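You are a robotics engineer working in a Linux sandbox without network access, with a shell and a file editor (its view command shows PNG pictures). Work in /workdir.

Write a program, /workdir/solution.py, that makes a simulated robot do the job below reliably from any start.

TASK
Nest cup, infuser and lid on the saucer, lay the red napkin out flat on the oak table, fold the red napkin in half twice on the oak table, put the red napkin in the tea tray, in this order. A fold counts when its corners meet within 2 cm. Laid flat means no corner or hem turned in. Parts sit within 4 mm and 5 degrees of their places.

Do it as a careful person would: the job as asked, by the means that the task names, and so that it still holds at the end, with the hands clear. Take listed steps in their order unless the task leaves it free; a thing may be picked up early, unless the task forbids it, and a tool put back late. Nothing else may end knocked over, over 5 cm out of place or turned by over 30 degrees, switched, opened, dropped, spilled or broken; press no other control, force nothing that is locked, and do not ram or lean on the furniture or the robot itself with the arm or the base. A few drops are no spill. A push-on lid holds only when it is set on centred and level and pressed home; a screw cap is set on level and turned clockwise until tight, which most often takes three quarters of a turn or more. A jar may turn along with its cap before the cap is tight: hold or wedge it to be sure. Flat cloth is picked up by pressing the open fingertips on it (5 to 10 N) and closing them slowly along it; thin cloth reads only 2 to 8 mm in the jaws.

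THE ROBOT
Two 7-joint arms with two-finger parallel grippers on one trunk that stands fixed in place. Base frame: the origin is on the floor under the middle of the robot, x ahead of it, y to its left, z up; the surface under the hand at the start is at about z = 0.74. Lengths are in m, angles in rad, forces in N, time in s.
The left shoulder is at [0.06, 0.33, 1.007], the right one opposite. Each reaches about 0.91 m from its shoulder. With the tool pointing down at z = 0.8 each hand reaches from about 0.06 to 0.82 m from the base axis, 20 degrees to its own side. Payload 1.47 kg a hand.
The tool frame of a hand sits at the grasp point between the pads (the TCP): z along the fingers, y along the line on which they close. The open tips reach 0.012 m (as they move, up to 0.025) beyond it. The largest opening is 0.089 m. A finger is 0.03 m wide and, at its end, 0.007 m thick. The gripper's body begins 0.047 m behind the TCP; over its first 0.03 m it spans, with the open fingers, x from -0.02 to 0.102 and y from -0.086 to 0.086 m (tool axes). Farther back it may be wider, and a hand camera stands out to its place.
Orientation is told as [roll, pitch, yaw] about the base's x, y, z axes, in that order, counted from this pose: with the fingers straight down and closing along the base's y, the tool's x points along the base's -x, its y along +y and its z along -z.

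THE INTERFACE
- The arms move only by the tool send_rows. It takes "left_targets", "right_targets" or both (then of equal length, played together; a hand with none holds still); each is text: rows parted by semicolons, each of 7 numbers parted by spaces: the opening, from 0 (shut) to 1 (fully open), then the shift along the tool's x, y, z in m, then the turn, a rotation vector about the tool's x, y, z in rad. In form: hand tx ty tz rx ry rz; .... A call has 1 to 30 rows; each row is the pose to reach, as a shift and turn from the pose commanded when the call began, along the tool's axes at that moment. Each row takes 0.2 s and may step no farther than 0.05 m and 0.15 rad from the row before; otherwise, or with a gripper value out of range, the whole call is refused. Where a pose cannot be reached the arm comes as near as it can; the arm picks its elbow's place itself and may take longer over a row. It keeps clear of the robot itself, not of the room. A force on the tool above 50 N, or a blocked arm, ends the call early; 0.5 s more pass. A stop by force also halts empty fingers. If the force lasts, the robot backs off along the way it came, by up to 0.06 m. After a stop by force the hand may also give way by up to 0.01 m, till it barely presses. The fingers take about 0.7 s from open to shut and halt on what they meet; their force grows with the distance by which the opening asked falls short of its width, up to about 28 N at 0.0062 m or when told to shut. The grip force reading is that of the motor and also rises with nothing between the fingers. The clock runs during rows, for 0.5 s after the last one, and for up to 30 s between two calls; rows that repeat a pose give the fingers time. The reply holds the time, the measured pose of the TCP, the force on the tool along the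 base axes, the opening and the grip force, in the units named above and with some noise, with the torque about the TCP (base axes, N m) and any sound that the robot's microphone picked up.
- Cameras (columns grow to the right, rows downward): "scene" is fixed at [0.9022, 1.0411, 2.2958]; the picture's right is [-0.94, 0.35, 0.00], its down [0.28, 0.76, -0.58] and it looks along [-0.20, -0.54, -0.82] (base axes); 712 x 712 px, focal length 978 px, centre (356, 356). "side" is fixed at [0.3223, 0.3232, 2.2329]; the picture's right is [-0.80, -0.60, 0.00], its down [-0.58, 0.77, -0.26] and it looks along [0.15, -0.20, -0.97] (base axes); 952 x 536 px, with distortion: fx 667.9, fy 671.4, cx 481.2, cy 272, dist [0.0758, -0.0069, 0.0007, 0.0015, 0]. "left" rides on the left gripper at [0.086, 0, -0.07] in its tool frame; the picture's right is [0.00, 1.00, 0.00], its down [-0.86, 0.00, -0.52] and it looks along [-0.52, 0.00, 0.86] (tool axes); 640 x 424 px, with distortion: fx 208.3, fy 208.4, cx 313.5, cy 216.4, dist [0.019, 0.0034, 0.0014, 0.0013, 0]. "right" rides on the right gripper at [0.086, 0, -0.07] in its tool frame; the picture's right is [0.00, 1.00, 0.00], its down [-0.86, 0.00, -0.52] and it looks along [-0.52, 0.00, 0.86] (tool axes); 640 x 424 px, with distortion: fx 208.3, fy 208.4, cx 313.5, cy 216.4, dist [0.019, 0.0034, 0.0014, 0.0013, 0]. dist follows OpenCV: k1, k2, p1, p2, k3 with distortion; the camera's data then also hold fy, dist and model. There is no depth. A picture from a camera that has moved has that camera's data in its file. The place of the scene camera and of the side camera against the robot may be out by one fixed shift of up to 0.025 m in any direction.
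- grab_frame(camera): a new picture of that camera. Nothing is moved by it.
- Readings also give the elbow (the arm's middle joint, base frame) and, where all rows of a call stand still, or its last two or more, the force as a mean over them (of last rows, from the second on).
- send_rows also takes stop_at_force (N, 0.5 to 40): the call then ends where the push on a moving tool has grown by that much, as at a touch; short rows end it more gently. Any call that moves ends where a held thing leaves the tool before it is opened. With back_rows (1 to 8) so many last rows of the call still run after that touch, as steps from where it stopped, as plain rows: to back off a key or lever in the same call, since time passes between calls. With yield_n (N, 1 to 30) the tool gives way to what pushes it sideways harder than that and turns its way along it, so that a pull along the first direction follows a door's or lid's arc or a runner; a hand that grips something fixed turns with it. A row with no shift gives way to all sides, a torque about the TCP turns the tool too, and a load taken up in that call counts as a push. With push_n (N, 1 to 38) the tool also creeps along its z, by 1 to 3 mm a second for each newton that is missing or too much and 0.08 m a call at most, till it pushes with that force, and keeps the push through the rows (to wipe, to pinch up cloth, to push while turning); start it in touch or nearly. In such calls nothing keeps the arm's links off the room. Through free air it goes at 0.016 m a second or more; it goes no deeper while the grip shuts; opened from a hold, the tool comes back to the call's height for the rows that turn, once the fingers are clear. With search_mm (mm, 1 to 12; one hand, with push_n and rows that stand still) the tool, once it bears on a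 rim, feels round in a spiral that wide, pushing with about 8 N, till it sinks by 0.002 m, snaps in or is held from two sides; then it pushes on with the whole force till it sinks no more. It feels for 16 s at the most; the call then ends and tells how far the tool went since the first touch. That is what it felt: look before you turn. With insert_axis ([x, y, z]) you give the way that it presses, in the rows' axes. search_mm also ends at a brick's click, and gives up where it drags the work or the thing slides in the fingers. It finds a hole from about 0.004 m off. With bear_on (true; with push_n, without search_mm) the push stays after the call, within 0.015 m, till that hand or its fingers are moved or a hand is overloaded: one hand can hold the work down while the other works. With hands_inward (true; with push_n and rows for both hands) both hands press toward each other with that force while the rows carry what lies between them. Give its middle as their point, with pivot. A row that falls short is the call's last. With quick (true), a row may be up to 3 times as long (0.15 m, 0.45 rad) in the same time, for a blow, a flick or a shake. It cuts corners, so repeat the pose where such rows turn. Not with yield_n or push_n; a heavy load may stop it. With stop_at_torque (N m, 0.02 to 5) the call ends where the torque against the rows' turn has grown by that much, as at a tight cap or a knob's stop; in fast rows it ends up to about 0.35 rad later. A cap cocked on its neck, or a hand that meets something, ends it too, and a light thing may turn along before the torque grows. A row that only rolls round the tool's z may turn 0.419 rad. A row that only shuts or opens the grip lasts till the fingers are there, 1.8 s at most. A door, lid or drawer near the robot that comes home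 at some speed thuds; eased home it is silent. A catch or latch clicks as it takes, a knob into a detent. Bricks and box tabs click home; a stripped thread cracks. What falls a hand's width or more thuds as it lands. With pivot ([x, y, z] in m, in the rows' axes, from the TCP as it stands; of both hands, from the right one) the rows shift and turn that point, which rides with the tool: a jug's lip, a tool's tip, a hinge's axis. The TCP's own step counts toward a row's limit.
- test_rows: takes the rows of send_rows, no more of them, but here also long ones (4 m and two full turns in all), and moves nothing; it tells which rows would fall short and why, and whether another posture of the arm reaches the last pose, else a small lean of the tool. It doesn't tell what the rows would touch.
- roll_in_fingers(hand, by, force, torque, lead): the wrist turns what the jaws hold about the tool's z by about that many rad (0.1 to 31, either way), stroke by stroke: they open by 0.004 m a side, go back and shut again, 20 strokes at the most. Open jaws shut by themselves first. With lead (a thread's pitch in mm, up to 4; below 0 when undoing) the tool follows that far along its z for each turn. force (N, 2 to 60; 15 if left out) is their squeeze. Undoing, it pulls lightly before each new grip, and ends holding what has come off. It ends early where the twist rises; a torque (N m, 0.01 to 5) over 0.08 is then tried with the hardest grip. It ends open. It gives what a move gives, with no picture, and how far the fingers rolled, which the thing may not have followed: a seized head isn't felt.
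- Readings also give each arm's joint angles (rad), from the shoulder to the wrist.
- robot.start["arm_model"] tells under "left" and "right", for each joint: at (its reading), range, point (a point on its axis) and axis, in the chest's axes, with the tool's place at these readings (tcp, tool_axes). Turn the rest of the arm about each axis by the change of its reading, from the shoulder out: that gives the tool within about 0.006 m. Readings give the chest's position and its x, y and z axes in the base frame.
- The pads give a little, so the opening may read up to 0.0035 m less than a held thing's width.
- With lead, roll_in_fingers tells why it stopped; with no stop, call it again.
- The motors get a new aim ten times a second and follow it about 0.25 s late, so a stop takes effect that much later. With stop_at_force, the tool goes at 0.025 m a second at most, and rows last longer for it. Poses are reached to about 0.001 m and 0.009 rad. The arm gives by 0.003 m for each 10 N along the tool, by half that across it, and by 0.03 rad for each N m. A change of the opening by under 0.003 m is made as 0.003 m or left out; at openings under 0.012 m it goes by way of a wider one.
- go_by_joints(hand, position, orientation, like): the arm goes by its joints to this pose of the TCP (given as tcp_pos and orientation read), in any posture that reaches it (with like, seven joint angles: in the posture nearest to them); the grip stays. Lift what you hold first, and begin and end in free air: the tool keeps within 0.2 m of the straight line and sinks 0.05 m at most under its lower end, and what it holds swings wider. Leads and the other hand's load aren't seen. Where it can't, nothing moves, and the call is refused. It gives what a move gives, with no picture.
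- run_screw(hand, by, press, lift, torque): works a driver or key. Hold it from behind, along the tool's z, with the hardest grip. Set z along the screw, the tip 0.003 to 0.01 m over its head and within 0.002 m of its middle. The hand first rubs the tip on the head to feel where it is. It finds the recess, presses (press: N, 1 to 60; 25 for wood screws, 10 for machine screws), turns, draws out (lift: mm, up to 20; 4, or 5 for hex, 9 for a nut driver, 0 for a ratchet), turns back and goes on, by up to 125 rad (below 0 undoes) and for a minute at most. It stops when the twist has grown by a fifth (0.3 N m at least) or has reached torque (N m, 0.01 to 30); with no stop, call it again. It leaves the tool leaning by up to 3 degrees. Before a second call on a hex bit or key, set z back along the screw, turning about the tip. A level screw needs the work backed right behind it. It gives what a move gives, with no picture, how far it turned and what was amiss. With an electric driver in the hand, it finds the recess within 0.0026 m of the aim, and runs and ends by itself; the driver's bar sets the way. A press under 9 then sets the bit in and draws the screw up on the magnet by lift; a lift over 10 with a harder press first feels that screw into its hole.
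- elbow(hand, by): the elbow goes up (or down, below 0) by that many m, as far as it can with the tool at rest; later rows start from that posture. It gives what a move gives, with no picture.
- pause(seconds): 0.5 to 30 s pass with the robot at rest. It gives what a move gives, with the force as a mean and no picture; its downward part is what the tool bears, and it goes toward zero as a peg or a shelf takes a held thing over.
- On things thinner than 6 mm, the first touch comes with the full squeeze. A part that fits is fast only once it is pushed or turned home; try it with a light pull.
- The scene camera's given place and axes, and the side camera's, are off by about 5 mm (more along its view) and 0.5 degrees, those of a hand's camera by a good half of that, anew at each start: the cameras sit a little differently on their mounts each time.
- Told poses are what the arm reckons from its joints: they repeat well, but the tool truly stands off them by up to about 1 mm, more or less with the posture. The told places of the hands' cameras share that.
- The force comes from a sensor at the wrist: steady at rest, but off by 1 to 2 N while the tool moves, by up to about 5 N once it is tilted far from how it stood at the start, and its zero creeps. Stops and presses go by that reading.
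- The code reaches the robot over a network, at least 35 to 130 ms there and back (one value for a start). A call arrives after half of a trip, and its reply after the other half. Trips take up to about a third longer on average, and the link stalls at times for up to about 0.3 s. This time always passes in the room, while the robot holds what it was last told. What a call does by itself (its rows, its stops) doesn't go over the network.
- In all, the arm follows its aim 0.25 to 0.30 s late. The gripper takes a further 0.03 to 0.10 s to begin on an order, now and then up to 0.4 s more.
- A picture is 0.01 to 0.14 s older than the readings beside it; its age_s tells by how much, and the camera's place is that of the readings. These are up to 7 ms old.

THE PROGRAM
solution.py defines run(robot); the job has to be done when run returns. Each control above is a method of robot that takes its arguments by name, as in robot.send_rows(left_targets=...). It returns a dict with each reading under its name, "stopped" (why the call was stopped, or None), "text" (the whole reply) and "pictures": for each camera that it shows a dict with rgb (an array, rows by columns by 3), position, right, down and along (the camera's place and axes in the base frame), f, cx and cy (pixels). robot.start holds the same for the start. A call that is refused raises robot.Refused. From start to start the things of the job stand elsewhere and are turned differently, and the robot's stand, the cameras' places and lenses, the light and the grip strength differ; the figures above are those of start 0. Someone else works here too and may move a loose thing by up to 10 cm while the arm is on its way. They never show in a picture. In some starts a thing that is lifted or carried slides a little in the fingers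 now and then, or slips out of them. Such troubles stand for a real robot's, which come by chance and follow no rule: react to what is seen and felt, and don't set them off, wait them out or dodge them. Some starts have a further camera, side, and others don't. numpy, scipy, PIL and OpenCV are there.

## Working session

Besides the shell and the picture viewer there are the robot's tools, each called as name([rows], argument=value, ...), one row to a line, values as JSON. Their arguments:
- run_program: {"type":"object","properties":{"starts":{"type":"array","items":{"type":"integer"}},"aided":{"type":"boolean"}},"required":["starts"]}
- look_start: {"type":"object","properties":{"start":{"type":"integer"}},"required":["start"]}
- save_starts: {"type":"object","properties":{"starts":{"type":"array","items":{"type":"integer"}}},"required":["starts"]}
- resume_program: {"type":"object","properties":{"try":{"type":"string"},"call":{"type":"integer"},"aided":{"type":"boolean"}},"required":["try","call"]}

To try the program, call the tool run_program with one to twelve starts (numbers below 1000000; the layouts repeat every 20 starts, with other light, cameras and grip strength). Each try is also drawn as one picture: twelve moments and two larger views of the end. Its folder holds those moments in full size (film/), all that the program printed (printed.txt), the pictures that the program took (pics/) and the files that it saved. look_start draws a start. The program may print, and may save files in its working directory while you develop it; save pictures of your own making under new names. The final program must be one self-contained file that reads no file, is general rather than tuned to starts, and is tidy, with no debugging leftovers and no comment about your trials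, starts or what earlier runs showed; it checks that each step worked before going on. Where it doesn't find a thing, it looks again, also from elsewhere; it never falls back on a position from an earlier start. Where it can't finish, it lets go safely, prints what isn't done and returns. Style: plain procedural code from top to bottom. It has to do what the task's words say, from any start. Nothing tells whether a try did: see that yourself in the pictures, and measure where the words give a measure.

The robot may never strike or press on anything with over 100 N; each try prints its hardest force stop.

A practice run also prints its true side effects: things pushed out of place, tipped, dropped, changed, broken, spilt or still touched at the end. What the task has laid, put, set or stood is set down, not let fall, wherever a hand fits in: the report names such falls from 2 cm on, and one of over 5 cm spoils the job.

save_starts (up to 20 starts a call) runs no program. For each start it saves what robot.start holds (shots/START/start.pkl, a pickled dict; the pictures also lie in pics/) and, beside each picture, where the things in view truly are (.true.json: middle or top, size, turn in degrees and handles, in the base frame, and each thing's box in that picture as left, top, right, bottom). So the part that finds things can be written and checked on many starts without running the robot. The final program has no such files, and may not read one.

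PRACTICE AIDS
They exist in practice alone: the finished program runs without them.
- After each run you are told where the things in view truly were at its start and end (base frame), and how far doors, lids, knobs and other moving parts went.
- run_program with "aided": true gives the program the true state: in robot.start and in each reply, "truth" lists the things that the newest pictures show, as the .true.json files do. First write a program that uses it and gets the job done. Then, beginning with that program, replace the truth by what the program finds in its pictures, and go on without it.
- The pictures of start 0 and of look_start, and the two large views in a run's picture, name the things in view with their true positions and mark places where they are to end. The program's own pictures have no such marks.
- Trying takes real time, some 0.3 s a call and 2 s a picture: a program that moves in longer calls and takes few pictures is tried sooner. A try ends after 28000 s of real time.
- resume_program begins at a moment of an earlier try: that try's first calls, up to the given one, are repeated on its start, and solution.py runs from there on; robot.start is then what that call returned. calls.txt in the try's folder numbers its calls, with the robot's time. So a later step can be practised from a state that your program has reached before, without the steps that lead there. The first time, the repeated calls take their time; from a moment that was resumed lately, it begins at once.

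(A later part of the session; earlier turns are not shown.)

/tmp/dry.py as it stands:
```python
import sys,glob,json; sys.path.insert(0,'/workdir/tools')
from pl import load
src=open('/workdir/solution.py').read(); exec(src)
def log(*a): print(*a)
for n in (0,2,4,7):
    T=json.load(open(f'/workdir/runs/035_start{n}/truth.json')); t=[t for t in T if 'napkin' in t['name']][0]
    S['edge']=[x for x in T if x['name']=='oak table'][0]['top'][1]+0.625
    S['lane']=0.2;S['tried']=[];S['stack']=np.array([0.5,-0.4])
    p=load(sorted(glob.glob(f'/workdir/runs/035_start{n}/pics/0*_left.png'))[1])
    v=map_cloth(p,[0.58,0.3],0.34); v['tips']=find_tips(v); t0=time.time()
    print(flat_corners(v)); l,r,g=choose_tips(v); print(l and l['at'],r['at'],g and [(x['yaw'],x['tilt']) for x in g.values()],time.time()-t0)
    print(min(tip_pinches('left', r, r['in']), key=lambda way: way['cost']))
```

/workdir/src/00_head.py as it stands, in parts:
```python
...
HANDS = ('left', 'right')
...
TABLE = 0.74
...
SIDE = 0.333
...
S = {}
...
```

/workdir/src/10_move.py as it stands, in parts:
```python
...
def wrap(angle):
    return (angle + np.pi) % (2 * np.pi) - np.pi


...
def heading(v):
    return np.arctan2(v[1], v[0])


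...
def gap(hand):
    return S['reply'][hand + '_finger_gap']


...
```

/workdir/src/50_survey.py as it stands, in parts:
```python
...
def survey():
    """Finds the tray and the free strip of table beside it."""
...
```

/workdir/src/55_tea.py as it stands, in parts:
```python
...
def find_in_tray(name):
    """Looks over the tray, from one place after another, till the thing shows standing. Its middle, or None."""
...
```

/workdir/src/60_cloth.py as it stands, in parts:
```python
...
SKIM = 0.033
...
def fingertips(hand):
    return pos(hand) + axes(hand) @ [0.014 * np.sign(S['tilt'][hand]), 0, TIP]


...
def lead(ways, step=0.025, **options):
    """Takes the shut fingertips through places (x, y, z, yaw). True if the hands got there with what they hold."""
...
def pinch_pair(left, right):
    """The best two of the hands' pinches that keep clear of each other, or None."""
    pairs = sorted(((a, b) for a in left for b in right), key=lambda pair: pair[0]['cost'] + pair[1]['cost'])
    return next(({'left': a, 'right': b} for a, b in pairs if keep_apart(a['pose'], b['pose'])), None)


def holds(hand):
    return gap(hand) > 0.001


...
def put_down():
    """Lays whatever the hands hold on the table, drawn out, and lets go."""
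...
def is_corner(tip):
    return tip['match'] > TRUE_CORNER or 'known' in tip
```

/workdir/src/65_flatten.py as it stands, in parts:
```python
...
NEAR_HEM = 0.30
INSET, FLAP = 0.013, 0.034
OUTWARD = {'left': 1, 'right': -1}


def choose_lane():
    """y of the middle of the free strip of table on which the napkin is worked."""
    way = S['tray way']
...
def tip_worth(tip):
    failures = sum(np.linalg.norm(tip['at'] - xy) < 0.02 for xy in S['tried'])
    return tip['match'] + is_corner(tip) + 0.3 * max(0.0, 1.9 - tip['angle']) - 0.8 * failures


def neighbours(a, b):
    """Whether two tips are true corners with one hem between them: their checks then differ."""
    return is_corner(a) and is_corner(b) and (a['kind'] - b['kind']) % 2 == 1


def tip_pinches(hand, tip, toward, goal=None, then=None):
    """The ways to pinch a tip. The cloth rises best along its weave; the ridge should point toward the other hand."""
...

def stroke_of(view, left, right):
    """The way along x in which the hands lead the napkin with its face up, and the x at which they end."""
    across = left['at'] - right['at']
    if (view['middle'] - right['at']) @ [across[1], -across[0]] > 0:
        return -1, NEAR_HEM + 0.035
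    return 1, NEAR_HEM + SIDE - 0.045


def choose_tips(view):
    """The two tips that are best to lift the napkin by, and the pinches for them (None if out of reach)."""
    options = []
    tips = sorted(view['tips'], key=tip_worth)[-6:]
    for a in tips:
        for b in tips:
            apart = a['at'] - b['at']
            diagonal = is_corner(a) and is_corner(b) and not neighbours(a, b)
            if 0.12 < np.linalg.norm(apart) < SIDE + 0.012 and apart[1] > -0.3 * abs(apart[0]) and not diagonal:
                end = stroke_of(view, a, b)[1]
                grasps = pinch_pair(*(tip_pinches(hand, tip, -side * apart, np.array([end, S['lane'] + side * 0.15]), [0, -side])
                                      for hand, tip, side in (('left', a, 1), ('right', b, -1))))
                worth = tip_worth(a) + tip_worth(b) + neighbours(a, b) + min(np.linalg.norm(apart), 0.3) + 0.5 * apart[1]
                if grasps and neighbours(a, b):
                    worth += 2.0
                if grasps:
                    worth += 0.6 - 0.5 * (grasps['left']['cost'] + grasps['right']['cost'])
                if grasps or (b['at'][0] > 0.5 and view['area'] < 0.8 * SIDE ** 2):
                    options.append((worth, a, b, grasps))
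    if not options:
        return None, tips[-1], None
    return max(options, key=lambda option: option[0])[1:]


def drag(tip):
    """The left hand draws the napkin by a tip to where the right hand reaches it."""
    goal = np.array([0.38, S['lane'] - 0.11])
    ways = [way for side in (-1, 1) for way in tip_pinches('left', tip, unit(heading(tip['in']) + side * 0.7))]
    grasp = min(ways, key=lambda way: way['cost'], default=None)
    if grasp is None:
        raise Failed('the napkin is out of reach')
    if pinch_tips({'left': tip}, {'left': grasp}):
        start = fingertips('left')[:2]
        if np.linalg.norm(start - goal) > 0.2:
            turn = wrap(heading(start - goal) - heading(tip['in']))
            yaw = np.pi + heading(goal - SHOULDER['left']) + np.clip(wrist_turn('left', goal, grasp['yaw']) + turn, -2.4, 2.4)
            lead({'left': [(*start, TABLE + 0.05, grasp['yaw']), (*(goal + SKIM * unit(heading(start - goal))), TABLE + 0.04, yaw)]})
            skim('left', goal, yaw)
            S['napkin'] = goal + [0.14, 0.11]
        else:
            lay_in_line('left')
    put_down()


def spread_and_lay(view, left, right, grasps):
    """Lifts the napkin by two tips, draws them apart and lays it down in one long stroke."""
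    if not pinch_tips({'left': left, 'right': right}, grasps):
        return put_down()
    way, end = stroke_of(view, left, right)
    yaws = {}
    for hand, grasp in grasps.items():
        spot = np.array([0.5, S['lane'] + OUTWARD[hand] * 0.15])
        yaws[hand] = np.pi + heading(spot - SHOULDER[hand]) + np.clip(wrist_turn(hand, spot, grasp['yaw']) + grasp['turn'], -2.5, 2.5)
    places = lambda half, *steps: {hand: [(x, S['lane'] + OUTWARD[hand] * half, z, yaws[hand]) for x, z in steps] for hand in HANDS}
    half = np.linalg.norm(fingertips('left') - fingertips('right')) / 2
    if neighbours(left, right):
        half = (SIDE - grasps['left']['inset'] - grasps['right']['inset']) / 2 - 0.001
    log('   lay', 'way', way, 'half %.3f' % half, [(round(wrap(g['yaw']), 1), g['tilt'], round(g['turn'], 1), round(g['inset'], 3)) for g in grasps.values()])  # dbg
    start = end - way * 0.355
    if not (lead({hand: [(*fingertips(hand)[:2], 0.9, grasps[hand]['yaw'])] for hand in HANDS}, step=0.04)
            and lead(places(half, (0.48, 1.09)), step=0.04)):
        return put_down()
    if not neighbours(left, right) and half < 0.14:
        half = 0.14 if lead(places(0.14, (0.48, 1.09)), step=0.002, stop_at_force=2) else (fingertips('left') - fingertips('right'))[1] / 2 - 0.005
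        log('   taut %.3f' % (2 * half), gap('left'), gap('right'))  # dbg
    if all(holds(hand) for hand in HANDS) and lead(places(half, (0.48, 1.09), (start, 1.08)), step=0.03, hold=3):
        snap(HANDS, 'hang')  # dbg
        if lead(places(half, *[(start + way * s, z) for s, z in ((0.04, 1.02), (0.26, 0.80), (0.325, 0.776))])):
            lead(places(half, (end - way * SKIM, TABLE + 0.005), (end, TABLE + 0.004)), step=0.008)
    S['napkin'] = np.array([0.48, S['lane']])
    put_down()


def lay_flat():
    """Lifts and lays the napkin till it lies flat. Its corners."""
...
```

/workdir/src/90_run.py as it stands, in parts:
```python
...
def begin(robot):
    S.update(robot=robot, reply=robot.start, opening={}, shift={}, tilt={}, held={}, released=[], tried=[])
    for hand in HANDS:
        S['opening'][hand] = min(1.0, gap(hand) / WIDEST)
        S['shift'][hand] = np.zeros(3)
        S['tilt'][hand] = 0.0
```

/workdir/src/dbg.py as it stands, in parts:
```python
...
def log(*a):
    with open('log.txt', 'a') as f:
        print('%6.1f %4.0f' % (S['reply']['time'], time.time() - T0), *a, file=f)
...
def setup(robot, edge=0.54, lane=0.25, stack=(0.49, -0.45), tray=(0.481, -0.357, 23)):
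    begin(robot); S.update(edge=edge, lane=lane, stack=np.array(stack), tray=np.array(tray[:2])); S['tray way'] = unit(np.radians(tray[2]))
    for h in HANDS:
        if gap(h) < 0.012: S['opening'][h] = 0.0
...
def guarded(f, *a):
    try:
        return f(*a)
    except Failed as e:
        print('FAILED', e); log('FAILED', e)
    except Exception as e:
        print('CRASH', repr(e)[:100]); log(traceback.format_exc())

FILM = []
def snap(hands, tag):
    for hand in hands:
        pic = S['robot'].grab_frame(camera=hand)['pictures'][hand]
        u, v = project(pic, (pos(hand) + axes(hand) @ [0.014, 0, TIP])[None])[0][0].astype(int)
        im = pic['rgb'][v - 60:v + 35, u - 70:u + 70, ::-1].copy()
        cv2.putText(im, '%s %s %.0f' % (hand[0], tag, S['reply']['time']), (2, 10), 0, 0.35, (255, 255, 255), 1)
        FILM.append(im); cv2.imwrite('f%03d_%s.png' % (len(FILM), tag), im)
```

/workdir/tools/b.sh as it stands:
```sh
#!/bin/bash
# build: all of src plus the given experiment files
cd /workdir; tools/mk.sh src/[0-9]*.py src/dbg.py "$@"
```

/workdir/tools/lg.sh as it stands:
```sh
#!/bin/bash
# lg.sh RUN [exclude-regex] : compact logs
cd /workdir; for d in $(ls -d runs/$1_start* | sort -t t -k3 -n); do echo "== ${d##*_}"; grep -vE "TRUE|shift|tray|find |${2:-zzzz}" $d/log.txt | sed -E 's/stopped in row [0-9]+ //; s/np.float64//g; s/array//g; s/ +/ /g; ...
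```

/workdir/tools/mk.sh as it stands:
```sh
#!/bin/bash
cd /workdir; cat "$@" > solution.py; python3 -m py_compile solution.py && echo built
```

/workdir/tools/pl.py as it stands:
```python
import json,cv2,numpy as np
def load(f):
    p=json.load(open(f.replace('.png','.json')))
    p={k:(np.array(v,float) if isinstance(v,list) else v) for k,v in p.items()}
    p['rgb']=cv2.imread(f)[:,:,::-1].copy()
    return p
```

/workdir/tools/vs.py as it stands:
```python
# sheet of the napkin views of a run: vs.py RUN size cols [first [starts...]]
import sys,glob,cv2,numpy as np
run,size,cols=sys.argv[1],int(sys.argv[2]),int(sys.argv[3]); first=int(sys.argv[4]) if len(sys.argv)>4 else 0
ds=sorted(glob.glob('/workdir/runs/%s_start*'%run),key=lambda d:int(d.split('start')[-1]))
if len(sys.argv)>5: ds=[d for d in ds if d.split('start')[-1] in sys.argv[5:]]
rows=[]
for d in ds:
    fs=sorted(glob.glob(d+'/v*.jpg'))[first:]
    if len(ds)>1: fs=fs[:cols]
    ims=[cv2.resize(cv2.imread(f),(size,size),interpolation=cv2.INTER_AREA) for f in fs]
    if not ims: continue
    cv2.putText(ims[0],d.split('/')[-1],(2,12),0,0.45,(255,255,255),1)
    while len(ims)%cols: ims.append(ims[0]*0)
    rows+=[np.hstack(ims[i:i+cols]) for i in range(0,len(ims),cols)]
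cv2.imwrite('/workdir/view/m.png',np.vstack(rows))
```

View /workdir/view/m.png

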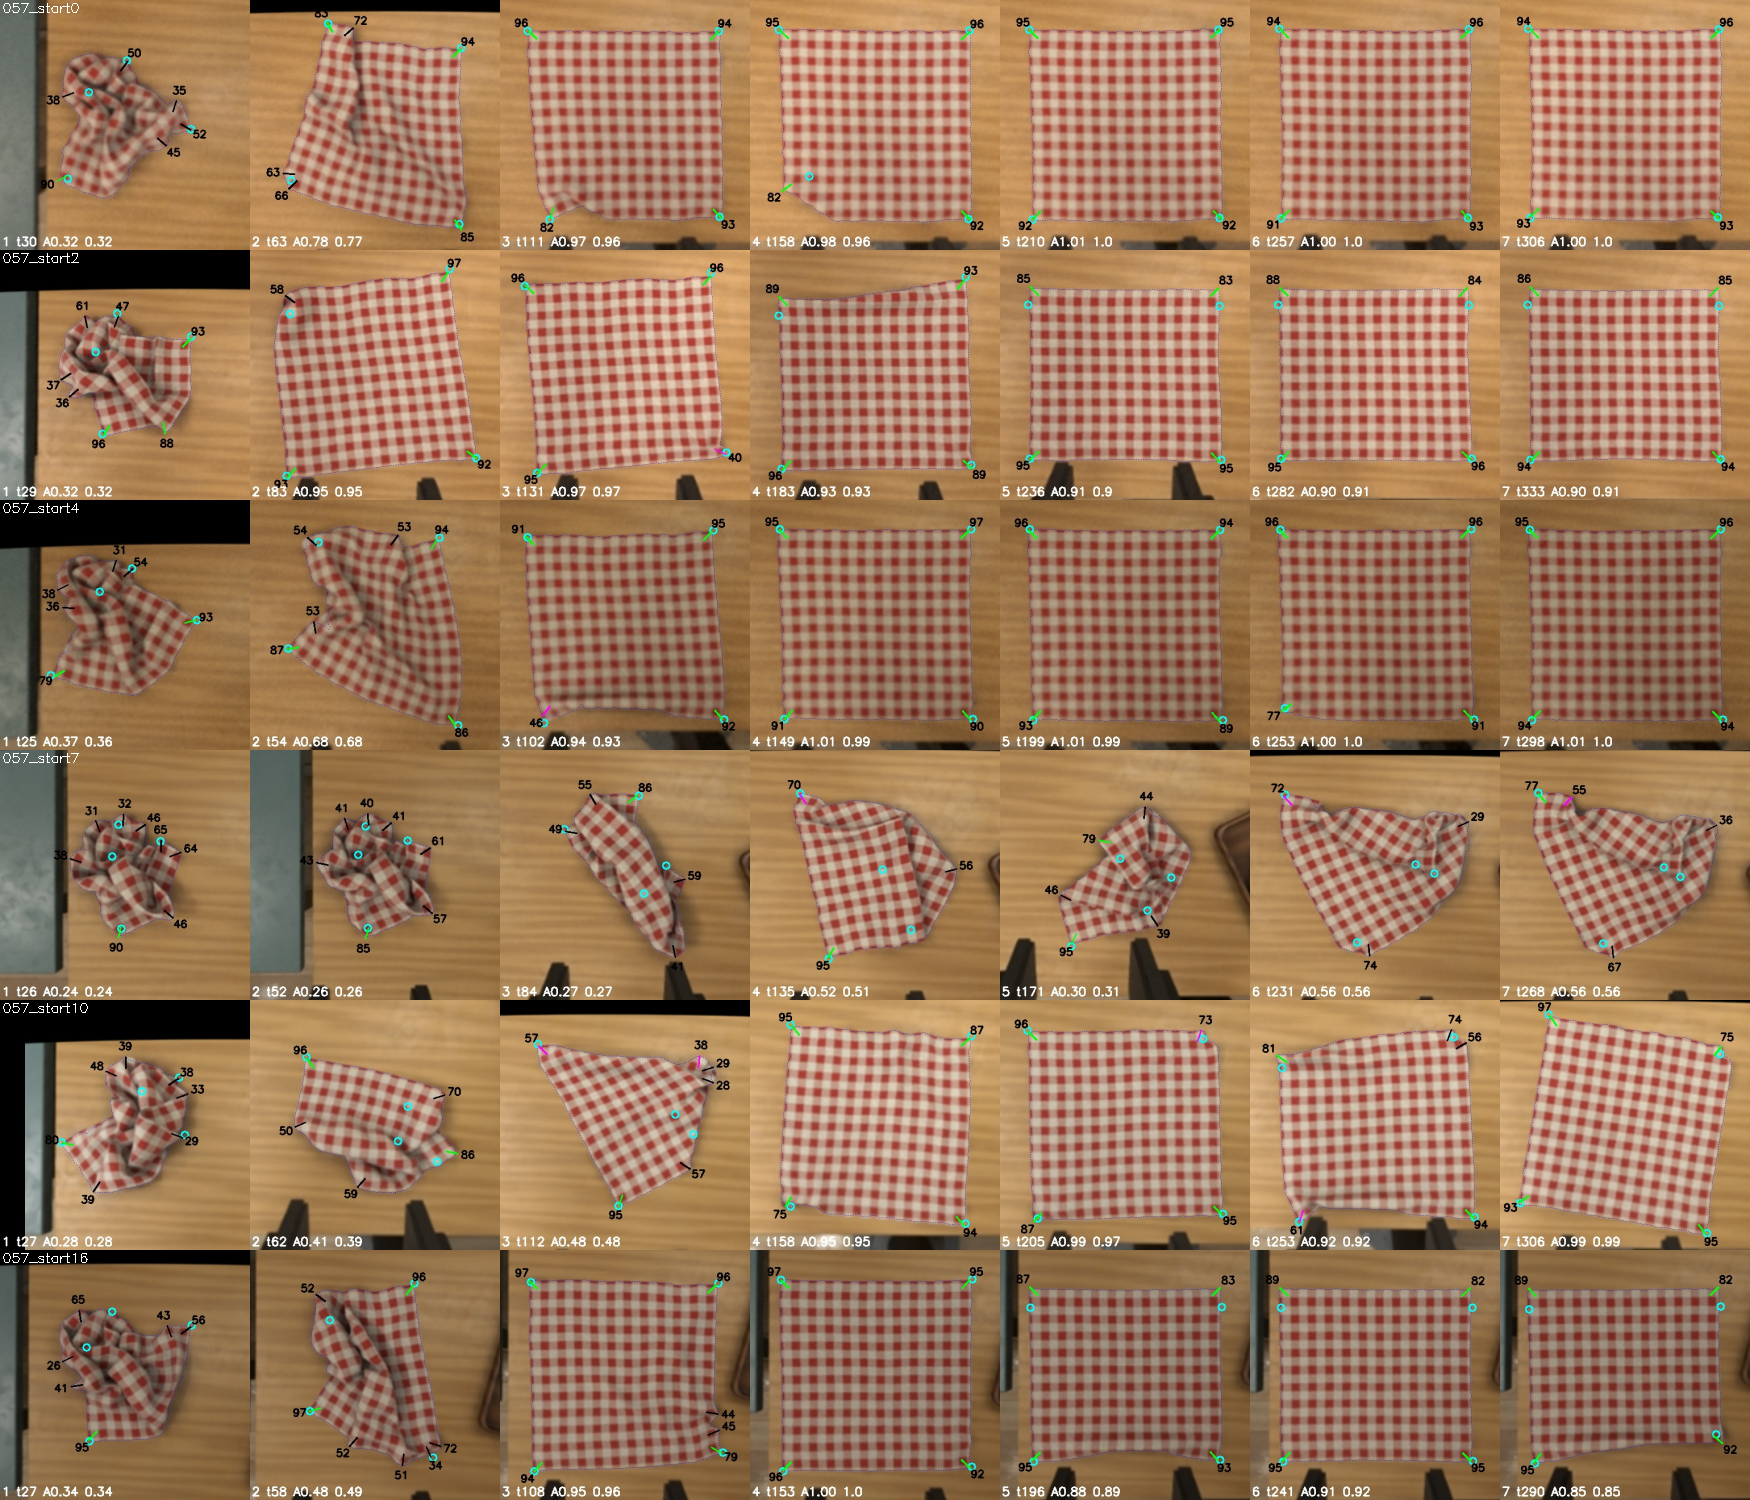

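```bash
cd /workdir; python - <<'E'
p='src/65_flatten.py'; s=open(p).read()
a=s.index("def stroke_of("); b=s.index("def drag(")
s=s[:a]+'''def stroke_of(view, left, right):
    """The way along x in which the hands lead the napkin with its face up, and the x at which they end."""
    across = left['at'] - right['at']
    if (view['middle'] - right['at']) @ [across[1], -across[0]] > 0:
        return -1, NEAR_HEM + 0.035
    return 1, NEAR_HEM + SIDE - 0.045


def choose_tips(view):
    """The two tips that are best to lift the napkin by, and the pinches for them (None if out of reach)."""
    options = []
    heap = view['area'] < 0.8 * SIDE ** 2
    tips = sorted(view['tips'], key=tip_worth)[-6:]
    for a in tips:
        for b in tips:
            apart = a['at'] - b['at']
            diagonal = heap and is_corner(a) and is_corner(b) and not neighbours(a, b)
            if (0.12 if heap else 0.24) < np.linalg.norm(apart) < SIDE + 0.012 and apart[1] > -0.3 * abs(apart[0]) and not diagonal:
                way, end = stroke_of(view, a, b)
                grasps = pinch_pair(*(tip_pinches(hand, tip, -side * apart, np.array([end, S['lane'] + side * 0.15]), [0, -side])
                                      for hand, tip, side in (('left', a, 1), ('right', b, -1))))
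                worth = tip_worth(a) + tip_worth(b) + min(np.linalg.norm(apart), 0.3)
                if heap:
                    worth += neighbours(a, b) * (3 if grasps else 1) + 0.5 * apart[1]
                else:
                    worth += 3 * way - 2.5 * (apart[1] > abs(apart[0])) * S['unturned']
                if grasps:
                    worth += 0.6 - 0.5 * (grasps['left']['cost'] + grasps['right']['cost'])
                if grasps or (heap and b['at'][0] > 0.5):
                    options.append((worth, a, b, grasps))
    if not options:
        return None, tips[-1], None
    left, right, grasps = max(options, key=lambda option: option[0])[1:]
    apart = left['at'] - right['at']
    S['unturned'] = not heap and apart[1] > abs(apart[0])
    return left, right, grasps


'''+s[b:]
a=s.index("    half = np.linalg.norm(fingertips('left') - fingertips('right')) / 2\n"); b=s.index("    S['napkin'] = np.array([0.48, S['lane']])")
s=s[:a]+'''    half = np.linalg.norm(fingertips('left') - fingertips('right')) / 2
    full = (SIDE - grasps['left']['inset'] - grasps['right']['inset']) / 2 - 0.001
    if half > full - 0.006 or (neighbours(left, right) and view['area'] < 0.8 * SIDE ** 2):
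        half = full = max(full, min(half, 0.152))
    log('   lay', 'way', way, 'half %.3f' % half, [(round(wrap(g['yaw']), 1), g['tilt'], round(g['turn'], 1), round(g['inset'], 3)) for g in grasps.values()])  # dbg
    if not (lead({hand: [(*fingertips(hand)[:2], 0.9, grasps[hand]['yaw'])] for hand in HANDS}, step=0.04)
            and lead(places(half, (0.44, 1.09)), step=0.04)):
        return put_down()
    if half < full:
        half = full if lead(places(full, (0.44, 1.09)), step=0.002, stop_at_force=2) else (fingertips('left') - fingertips('right'))[1] / 2 - 0.005
        log('   taut %.3f' % (2 * half), gap('left'), gap('right'))  # dbg
    stroke = OVER_THE_EDGE if way > 0 else TOWARD_THE_ROBOT
    if all(holds(hand) for hand in HANDS) and lead(places(half, (0.44, 1.09), stroke[0]), step=0.03, hold=3):
        snap(HANDS, 'hang')  # dbg
        if lead(places(half, *stroke[1:], (end - way * 0.03, TABLE + 0.036))):
            lead(places(half, (end - way * SKIM, TABLE + 0.005), (end, TABLE + 0.004)), step=0.008)
'''+s[b:]
s=s.replace("OUTWARD = {'left': 1, 'right': -1}\n","""OUTWARD = {'left': 1, 'right': -1}
# Strokes (x, z) of the hands. Drawn over the table's near edge, a hem that is turned under comes out again.
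OVER_THE_EDGE = [(0.19, 1.08), (0.19, 0.94), (0.30, 0.91), (0.50, 0.795)]
TOWARD_THE_ROBOT = [(0.71, 1.08), (0.70, 1.04), (0.62, 1.005), (0.43, 0.80)]
""")
open(p,'w').write(s)
p='src/dbg.py'; s=open(p).read()
s=s.replace("def snap(hands, tag):\n","def snap(hands, tag):\n    if not S.get('snap'): return\n")
open(p,'w').write(s)
E
cat src/90_run.py; sed -i "s/tried=\[\]/tried=[], unturned=False/" src/90_run.py; cat src/90_run.py | grep unturned
cat > exp/n2.py <<'E'
def job(robot):
    begin(robot)
    S['rounds'] = 8
    survey()
    S['stack'] = find_in_tray('saucer')
    choose_lane()
    log('lane', S['lane'], S['tray side'], S['edge'], S['stack'], S['tray'], np.degrees(heading(S['tray way'])))
    lay_flat(); log('FLAT')
def run(robot):
    guarded(job, robot)
E
cat > exp/c8.py <<'E'
def job(robot):
    setup(robot, 0.39, 0.1, (0.336, -0.42))
    S['rounds'] = 4
    lay_flat(); log('FLAT')
def run(robot):
    guarded(job, robot)
E
tools/b.sh exp/c8.py; tail -5 runs/057_start2/calls.txt | cut -c1-150
```

```text
# ---------------------------------------------------------------- the job

def begin(robot):
    S.update(robot=robot, reply=robot.start, opening={}, shift={}, tilt={}, held={}, released=[], tried=[])
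    for hand in HANDS:
        S['opening'][hand] = min(1.0, gap(hand) / WIDEST)
        S['shift'][hand] = np.zeros(3)
        S['tilt'][hand] = 0.0

    S.update(robot=robot, reply=robot.start, opening={}, shift={}, tilt={}, held={}, released=[], tried=[], unturned=False)
built
192 331.9 s go_by_joints
193 332.0 s grab_frame
194 333.3 s send_rows
195 333.4 s grab_frame
196 333.7 s grab_frame
```

```bash
cd /workdir; tools/b.sh exp/n2.py; sed -i "s/S\['lane'\]=0.2;/S['lane']=0.2;S['unturned']=False;S['tray']=np.array([0.5,-0.3]);S['tray way']=np.array([1.,0]);/" /tmp/dry.py; python /tmp/dry.py 2>&1 | cut -c1-150 | tail -5
```

```text
built
None
[0.475  0.4509] [0.64   0.3781] None 0.03530526161193848
{'cost': np.float64(0.24325613801463214), 'pose': (array([0.6123, 0.3738, 0.7654]), array([[ 0.8954, -0.4453,  0.    ],
       [-0.4453, -0.8954,  0.    ],
       [ 0.    ,  0.    , -1.    ]])), 'xy': array([0.6123, 0.3738]), 'yaw': np.float64(2.680071326094218), 'tilt': 0, 'turn': 0.0, 'inset': 0.035, 'f
```

run_program(starts=[2,3,5,7,8,10], aided=true)

```text
start 2: the program ran to its end; ended at 137 s after 64 calls; force stops 0; side effects: none; picture: runs/058_start2/film.png
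truly, at the start (base frame, m): green cup middle [0.485, -0.415, 0.783], turned -157.0 degrees; steel infuser middle [0.441, -0.314, 0.777], turned -157.0 degrees; green lid middle [0.555, -0.325, 0.761], turned -157.0 degrees; red napkin middle [0.663, 0.242, 0.758], its own corners [[0.692, 0.284, 0.741], [0.76, 0.246, 0.742], [0.719, 0.116, 0.741], [0.548, 0.272, 0.745]], 32% lying open; oak table top [0.624, -0.235, 0.74], turned 90.0 degrees; tea tray top [0.481, -0.357, 0.746], turned 23.0 degrees; tea tray middle [0.481, -0.357, 0.751], turned 23.0 degrees; saucer middle [0.336, -0.42, 0.752], turned -157.0 degrees
truly, at the end (base frame, m): green cup middle [0.485, -0.415, 0.783], turned -157.0 degrees; steel infuser middle [0.441, -0.314, 0.777], turned -157.0 degrees; green lid middle [0.555, -0.325, 0.761], turned -157.0 degrees; red napkin middle [0.469, 0.106, 0.741], its own corners [[0.304, 0.272, 0.746], [0.636, 0.274, 0.741], [0.637, -0.065, 0.741], [0.304, -0.053, 0.741]], 98% lying open; oak table top [0.624, -0.235, 0.74], turned 90.0 degrees; tea tray top [0.481, -0.357, 0.746], turned 23.0 degrees; tea tray middle [0.481, -0.357, 0.751], turned 23.0 degrees; saucer middle [0.336, -0.42, 0.752], turned -157.0 degrees

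start 3: the program ran to its end; ended at 367 s after 185 calls; force stops 0; side effects: none; picture: runs/058_start3/film.png
truly, at the start (base frame, m): green cup middle [0.513, -0.147, 0.783], turned -96.0 degrees; steel infuser middle [0.403, -0.136, 0.777], turned -96.0 degrees; green lid middle [0.468, -0.042, 0.761], turned -96.0 degrees; red napkin middle [0.632, 0.459, 0.754], its own corners [[0.668, 0.498, 0.74], [0.729, 0.443, 0.741], [0.614, 0.32, 0.741], [0.503, 0.517, 0.741]], 37% lying open; oak table top [0.674, -0.035, 0.74], turned 90.0 degrees; tea tray top [0.46, -0.122, 0.746], turned 84.0 degrees; tea tray middle [0.46, -0.122, 0.751], turned 84.0 degrees; saucer middle [0.444, -0.279, 0.752], turned -96.0 degrees
truly, at the end (base frame, m): green cup middle [0.513, -0.147, 0.783], turned -96.0 degrees; steel infuser middle [0.403, -0.136, 0.777], turned -96.0 degrees; green lid middle [0.468, -0.042, 0.761], turned -96.0 degrees; red napkin middle [0.462, 0.328, 0.75], its own corners [[0.407, 0.366, 0.741], [0.603, 0.239, 0.741], [0.318, 0.319, 0.741], [0.414, 0.402, 0.752]], 36% lying open; oak table top [0.674, -0.035, 0.74], turned 90.0 degrees; tea tray top [0.46, -0.122, 0.746], turned 84.0 degrees; saucer middle [0.444, -0.279, 0.752], turned -96.0 degrees; tea tray middle [0.46, -0.122, 0.751], turned 84.0 degrees
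FAILED the napkin does not lie flat

start 5: the program ran to its end; ended at 312 s after 155 calls; force stops 0; side effects: none; picture: runs/058_start5/film.png
truly, at the start (base frame, m): green cup middle [0.491, -0.447, 0.783], turned -112.0 degrees; steel infuser middle [0.388, -0.406, 0.777], turned -112.0 degrees; green lid middle [0.476, -0.334, 0.761], turned -112.0 degrees; red napkin middle [0.604, 0.284, 0.757], its own corners [[0.628, 0.335, 0.741], [0.709, 0.296, 0.741], [0.653, 0.18, 0.741], [0.504, 0.36, 0.741]], 31% lying open; oak table top [0.624, -0.185, 0.74], turned 90.0 degrees; tea tray top [0.447, -0.408, 0.746], turned 68.0 degrees; tea tray middle [0.447, -0.408, 0.751], turned 68.0 degrees; saucer middle [0.389, -0.555, 0.752], turned -112.0 degrees
truly, at the end (base frame, m): green cup middle [0.491, -0.447, 0.783], turned -112.0 degrees; steel infuser middle [0.388, -0.406, 0.777], turned -112.0 degrees; green lid middle [0.476, -0.334, 0.761], turned -112.0 degrees; red napkin middle [0.473, 0.101, 0.741], its own corners [[0.639, 0.272, 0.744], [0.639, -0.059, 0.747], [0.304, -0.066, 0.741], [0.308, 0.267, 0.741]], 99% lying open; oak table top [0.624, -0.185, 0.74], turned 90.0 degrees; tea tray top [0.447, -0.408, 0.746], turned 68.0 degrees; tea tray middle [0.447, -0.408, 0.751], turned 68.0 degrees; saucer middle [0.389, -0.555, 0.752], turned -112.0 degrees

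start 7: the program ran to its end; ended at 360 s after 192 calls; force stops 0; side effects: none; picture: runs/058_start7/film.png
truly, at the start (base frame, m): green cup middle [0.436, -0.163, 0.783], turned 116.0 degrees; steel infuser middle [0.535, -0.115, 0.777], turned 116.0 degrees; green lid middle [0.529, -0.229, 0.761], turned 116.0 degrees; red napkin middle [0.588, 0.434, 0.76], its own corners [[0.614, 0.461, 0.741], [0.67, 0.45, 0.776], [0.641, 0.376, 0.747], [0.487, 0.445, 0.741]], 24% lying open; oak table top [0.624, -0.085, 0.74], turned 90.0 degrees; tea tray top [0.494, -0.157, 0.746], turned -64.0 degrees; saucer middle [0.425, -0.014, 0.752], turned 116.0 degrees
truly, at the end (base frame, m): green cup middle [0.436, -0.163, 0.783], turned 116.0 degrees; steel infuser middle [0.535, -0.115, 0.777], turned 116.0 degrees; green lid middle [0.529, -0.229, 0.761], turned 116.0 degrees; red napkin middle [0.469, 0.32, 0.741], its own corners [[0.615, 0.164, 0.741], [0.295, 0.168, 0.746], [0.32, 0.497, 0.747], [0.626, 0.455, 0.741]], 96% lying open; oak table top [0.624, -0.085, 0.74], turned 90.0 degrees; tea tray top [0.494, -0.157, 0.746], turned -64.0 degrees; saucer middle [0.425, -0.014, 0.752], turned 116.0 degrees; tea tray middle [0.494, -0.157, 0.751], turned -64.0 degrees
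FAILED the napkin does not lie flat

start 8: the program ran to its end; ended at 380 s after 201 calls; force stops 0; side effects: none; picture: runs/058_start8/film.png
truly, at the start (base frame, m): green cup middle [0.488, -0.128, 0.783], turned -96.0 degrees; steel infuser middle [0.378, -0.118, 0.777], turned -96.0 degrees; green lid middle [0.443, -0.023, 0.761], turned -96.0 degrees; red napkin middle [0.667, 0.375, 0.757], its own corners [[0.696, 0.405, 0.741], [0.755, 0.36, 0.741], [0.702, 0.241, 0.741], [0.548, 0.425, 0.741]], 31% lying open; oak table top [0.674, -0.085, 0.74], turned 90.0 degrees; tea tray top [0.435, -0.103, 0.746], turned 84.0 degrees; tea tray middle [0.435, -0.103, 0.751], turned 84.0 degrees; saucer middle [0.42, -0.26, 0.752], turned -96.0 degrees
truly, at the end (base frame, m): green cup middle [0.488, -0.128, 0.783], turned -96.0 degrees; steel infuser middle [0.378, -0.118, 0.777], turned -96.0 degrees; green lid middle [0.443, -0.023, 0.761], turned -96.0 degrees; red napkin middle [0.491, 0.315, 0.742], its own corners [[0.353, 0.136, 0.741], [0.565, 0.191, 0.743], [0.637, 0.494, 0.753], [0.31, 0.457, 0.741]], 87% lying open; oak table top [0.674, -0.085, 0.74], turned 90.0 degrees; tea tray top [0.435, -0.103, 0.746], turned 84.0 degrees; tea tray middle [0.435, -0.103, 0.751], turned 84.0 degrees; red tape gun middle [0.668, 0.834, 0.769], turned 10.0 degrees
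FAILED the napkin does not lie flat

start 10: the program ran to its end; ended at 217 s after 106 calls; force stops 0; side effects: none; picture: runs/058_start10/film.png
truly, at the start (base frame, m): green cup middle [0.55, -0.225, 0.783], turned 9.0 degrees; steel infuser middle [0.567, -0.333, 0.777], turned 9.0 degrees; green lid middle [0.46, -0.295, 0.761], turned 9.0 degrees; red napkin middle [0.658, 0.286, 0.76], its own corners [[0.709, 0.285, 0.741], [0.733, 0.219, 0.741], [0.632, 0.209, 0.741], [0.619, 0.426, 0.741]], 28% lying open; oak table top [0.674, -0.185, 0.74], turned 90.0 degrees; tea tray top [0.539, -0.282, 0.746], turned -171.0 degrees; tea tray middle [0.539, -0.282, 0.751], turned -171.0 degrees; saucer middle [0.695, -0.257, 0.752], turned 9.0 degrees
truly, at the end (base frame, m): green cup middle [0.55, -0.225, 0.783], turned 9.0 degrees; steel infuser middle [0.567, -0.333, 0.777], turned 9.0 degrees; green lid middle [0.46, -0.295, 0.761], turned 9.0 degrees; red napkin middle [0.469, 0.131, 0.741], its own corners [[0.305, 0.298, 0.741], [0.636, 0.3, 0.741], [0.637, -0.036, 0.741], [0.302, -0.035, 0.742]], 100% lying open; oak table top [0.674, -0.185, 0.74], turned 90.0 degrees; tea tray top [0.539, -0.282, 0.746], turned -171.0 degrees; tea tray middle [0.539, -0.282, 0.751], turned -171.0 degrees; saucer middle [0.695, -0.257, 0.752], turned 9.0 degrees
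```

```bash
cd /workdir; python tools/vs.py 058 220 8; tools/lg.sh 058 "close look|pinched|lane|flat\?" 100 | cut -c1-100
```

```text
== start2
 28.9 27 pair [0.5445, 0.2702], 0.96, 3 [0.714 , 0.1171], 0.94, 0
 53.2 73 lay way -1 half 0.134 [1.8, 0, -0.3, 0.013, -1.6, -0.65, -1.6, 0.051]
 83.3 149 pair [ 0.6423, -0.0141], 0.97, 1 [ 0.3195, -0.0817], 0.9, 0
 103.3 183 lay way 1 half 0.152 [-3.0, 0, 1.4, 0.013, -3.0, 0, 1.4, 0.013]
 136.4 255 FLAT
== start3
 25.6 24 drag [0.5071, 0.5177], 0.94, 3 [0.6282, 0.3057], 0.71, 0
 58.2 96 pair [0.4799, 0.4761], 0.91, 3 [0.3495, 0.1982], 0.94, 0
 83.5 145 lay way -1 half 0.152 [-2.3, 0, 0.7, 0.013, -1.5, 0, -0.1, 0.013]
 111.5 220 pair [0.59 , 0.3156], 0.95, 1 [0.3248, 0.1847], 0.7, 0
 126.6 245 lay way 1 half 0.126 [-2.7, 0, 1.2, 0.013, -1.7, -0.2, 1.1, 0.035]
 132.2 262 stop: right hand: the force on the tool changed by as muc {'left': [0.4403, 0.4816, 1.116
 132.2 262 taut 0.242 0.0021 0.0023
 158.4 333 drag [0.3063, 0.504 ], 0.93, 2 [0.64 , 0.491], 0.94, 1
 193.5 402 pair [0.3043, 0.4597], 0.75, 2 [0.3787, 0.2037], 0.55, 0
 213.8 447 lay way -1 half 0.109 [-2.0, 0, -0.3, 0.035, -1.7, 0, -0.3, 0.035]
 217.3 461 stop: left hand: the held thing left the tool; the comman {'left': [0.3658, 0.4449, 1.014
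 225.6 481 stop: out of reach {'right': [0.5855, 0.3428, 1.1334]}
 243.9 523 drag [0.461 , 0.4121], 0.51, 3 [0.6093, 0.3688], 0.71, 2
 282.5 595 pair [0.486 , 0.2694], 0.63, 3 [0.26 , 0.239], 0.55, 2
 300.2 627 lay way 1 half 0.086 [-2.5, 0, 1.4, 0.035, -1.3, -0.5, 1.4, 0.035]
 309.8 658 stop: right hand: the force on the tool changed by as mu {'left': [0.4406, 0.4764, 1.1159
 309.8 658 taut 0.231 0.0027 0.0021
 337.0 719 drag [0.4006, 0.4613], 0.62, 0 [0.5326, 0.4982], 0.68, 2
 366.5 777 FAILED the napkin does not lie flat
== start5
 24.1 23 pair [0.5031, 0.3574], 0.96, 3 [0.6518, 0.1793], 0.57, 0
 51.2 89 lay way -1 half 0.089 [2.8, 0, -1.2, 0.013, -1.6, -0.65, -0.7, 0.035]
 60.2 117 stop: right hand: the force on the tool changed by as mu {'left': [0.4405, 0.2207, 1.1155]
 60.2 117 taut 0.227 0.0024 0.0024
 88.3 191 pair [0.3903, 0.2273], 0.41, 3 [ 0.59 , -0.0167], 0.8, 2
 107.4 245 lay way 1 half 0.142 [3.0, 0, -0.7, 0.035, -1.5, 0, -0.1, 0.013]
 134.7 322 pair [0.352 , 0.0813], 0.56, 0 [ 0.635 , -0.0089], 0.49, 2
 151.7 354 lay way -1 half 0.131 [2.5, 0, -1.3, 0.035, -1.9, 0, -1.3, 0.035]
 179.7 420 pair [0.613 , 0.1701], 0.9, 3 [ 0.4731, -0.1152], 0.94, 2
 201.2 458 lay way 1 half 0.152 [1.3, 0, 0.3, 0.013, -2.5, 0, 0.9, 0.013]
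 231.1 526 pair [ 0.6253, -0.0604], 0.68, 2 [ 0.303 , -0.0642], 0.94, 1
 266.6 581 pair [ 0.6502, -0.0605], 0.93, 2 [ 0.3283, -0.0742], 0.9, 1
 284.8 606 lay way 1 half 0.152 [-3.1, 0, 1.5, 0.013, -3.0, 0, 1.4, 0.013]
 312.1 659 FLAT
== start7
 23.4 23 drag [0.4695, 0.4498], 0.9, 0 [0.6208, 0.3403], 0.64, 0
 49.4 88 pair [0.6654, 0.3056], 0.97, 1 [0.3607, 0.1906], 0.49, 0
 68.5 124 lay way 1 half 0.144 [-2.8, 0, 1.2, 0.013, -2.7, -0.2, 1.2, 0.035]
 95.8 190 pair [0.638 , 0.4866], 0.96, 1 [0.6021, 0.1513], 0.61, 1
 116.0 234 lay way 1 half 0.148 [-1.6, 0, -0.0, 0.013, -1.7, -0.2, 0.1, 0.035]
 147.7 304 pair [0.6221, 0.1544], 0.68, 1 [0.3083, 0.1545], 0.95, 3
 162.4 327 lay way 1 half 0.130 [-2.9, 0, 1.6, 0.035, -1.6, -0.35, 1.6, 0.051]
 193.1 392 pair [0.619, 0.483], 0.86, 0 [0.6053, 0.153 ], 0.93, 3
 213.6 427 lay way 1 half 0.152 [-1.7, 0, 0.1, 0.013, -1.7, -0.2, 0.1, 0.013]
 242.0 496 pair [0.3267, 0.4648], 0.92, 1 [0.3293, 0.1613], 0.98, 2
 257.2 526 lay way -1 half 0.152 [-1.5, 0, -0.0, 0.013, -1.5, 0, -0.0, 0.013]
 283.4 609 pair [0.6133, 0.1931], 0.96, 3 [0.3168, 0.1934], 0.55, 2
 299.5 627 lay way 1 half 0.147 [-3.1, 0, 1.6, 0.013, -1.5, -0.35, 1.1, 0.035]
 329.6 681 pair [0.641 , 0.4611], 0.65, 3 [0.5856, 0.1533], 0.26, 2
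 349.2 707 stop: left hand: the held thing left the tool; the comman {'left': [0.6126, 0.4548, 0.773
 360.4 724 FAILED the napkin does not lie flat
== start8
 23.4 23 drag [0.5466, 0.4268], 0.76, 3 [0.6896, 0.2202], 0.23, 2
 51.4 65 drag [0.5455, 0.4256], 0.86, 3 [0.7105, 0.2367], 0.73, 0
 85.0 142 pair [0.4889, 0.4052], 0.61, 3 [0.42 , 0.1922], 0.45, 0
 101.8 173 lay way -1 half 0.098 [-2.0, 0, 0.2, 0.035, -1.7, 0, 0.5, 0.035]
 110.5 203 taut 0.261 0.0016 0.002
 132.2 272 pair [0.627 , 0.3886], 0.86, 2 [0.5078, 0.1732], 0.83, 1
 146.3 298 lay way 1 half 0.152 [-2.0, 0, 0.4, 0.013, -1.7, -0.35, 0.1, 0.013]
 175.1 366 pair [0.6355, 0.513 ], 0.89, 2 [0.6388, 0.1818], 0.89, 1
 196.3 404 lay way 1 half 0.152 [-1.6, 0, -0.0, 0.013, -1.5, -0.35, -0.1, 0.013]
 225.9 472 pair [0.6317, 0.1838], 0.77, 1 [0.3052, 0.1735], 0.84, 0
 242.9 498 lay way 1 half 0.133 [-3.0, 0, 1.5, 0.035, -1.4, -0.35, 1.4, 0.051]
 280.0 572 pair [0.2816, 0.1754], 0.9, 3 [0.6105, 0.1716], 0.88, 0
 296.6 591 lay way -1 half 0.152 [-3.1, 0, -1.6, 0.013, 0.0, 0.35, -1.6, 0.013]
 338.8 656 pair [0.317 , 0.1985], 0.4, 0 [0.612, 0.188], 0.47, 1
 356.4 677 lay way 1 half 0.131 [-3.0, 0, -1.5, 0.035, -1.4, -0.5, -1.5, 0.035]
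 379.7 729 FAILED the napkin does not lie flat
== start10
 27.0 25 drag [0.6174, 0.4253], 0.81, 3 [0.7294, 0.2201], 0.39, 1
 61.0 108 pair [0.5567, 0.2431], 0.96, 3 [ 0.4143, -0.0422], 0.77, 2
 81.4 152 lay way 1 half 0.135 [1.6, 0, -0.0, 0.013, -2.5, 0, 0.5, 0.035]
 86.9 168 taut 0.283 0.0024 0.0024
 112.7 226 pair [0.6352, 0.2856], 0.67, 3 [0.3315, 0.1733], 0.96, 0
 137.9 273 lay way -1 half 0.143 [3.0, 0, 1.2, 0.035, -2.7, 0, 1.1, 0.013]
 166.9 349 pair [ 0.6151, -0.0226], 0.94, 1 [ 0.285 , -0.0238], 0.96, 0
 187.1 378 lay way 1 half 0.152 [3.1, 0, 1.6, 0.013, 3.1, 0, 1.6, 0.013]
 216.4 443 FLAT
```

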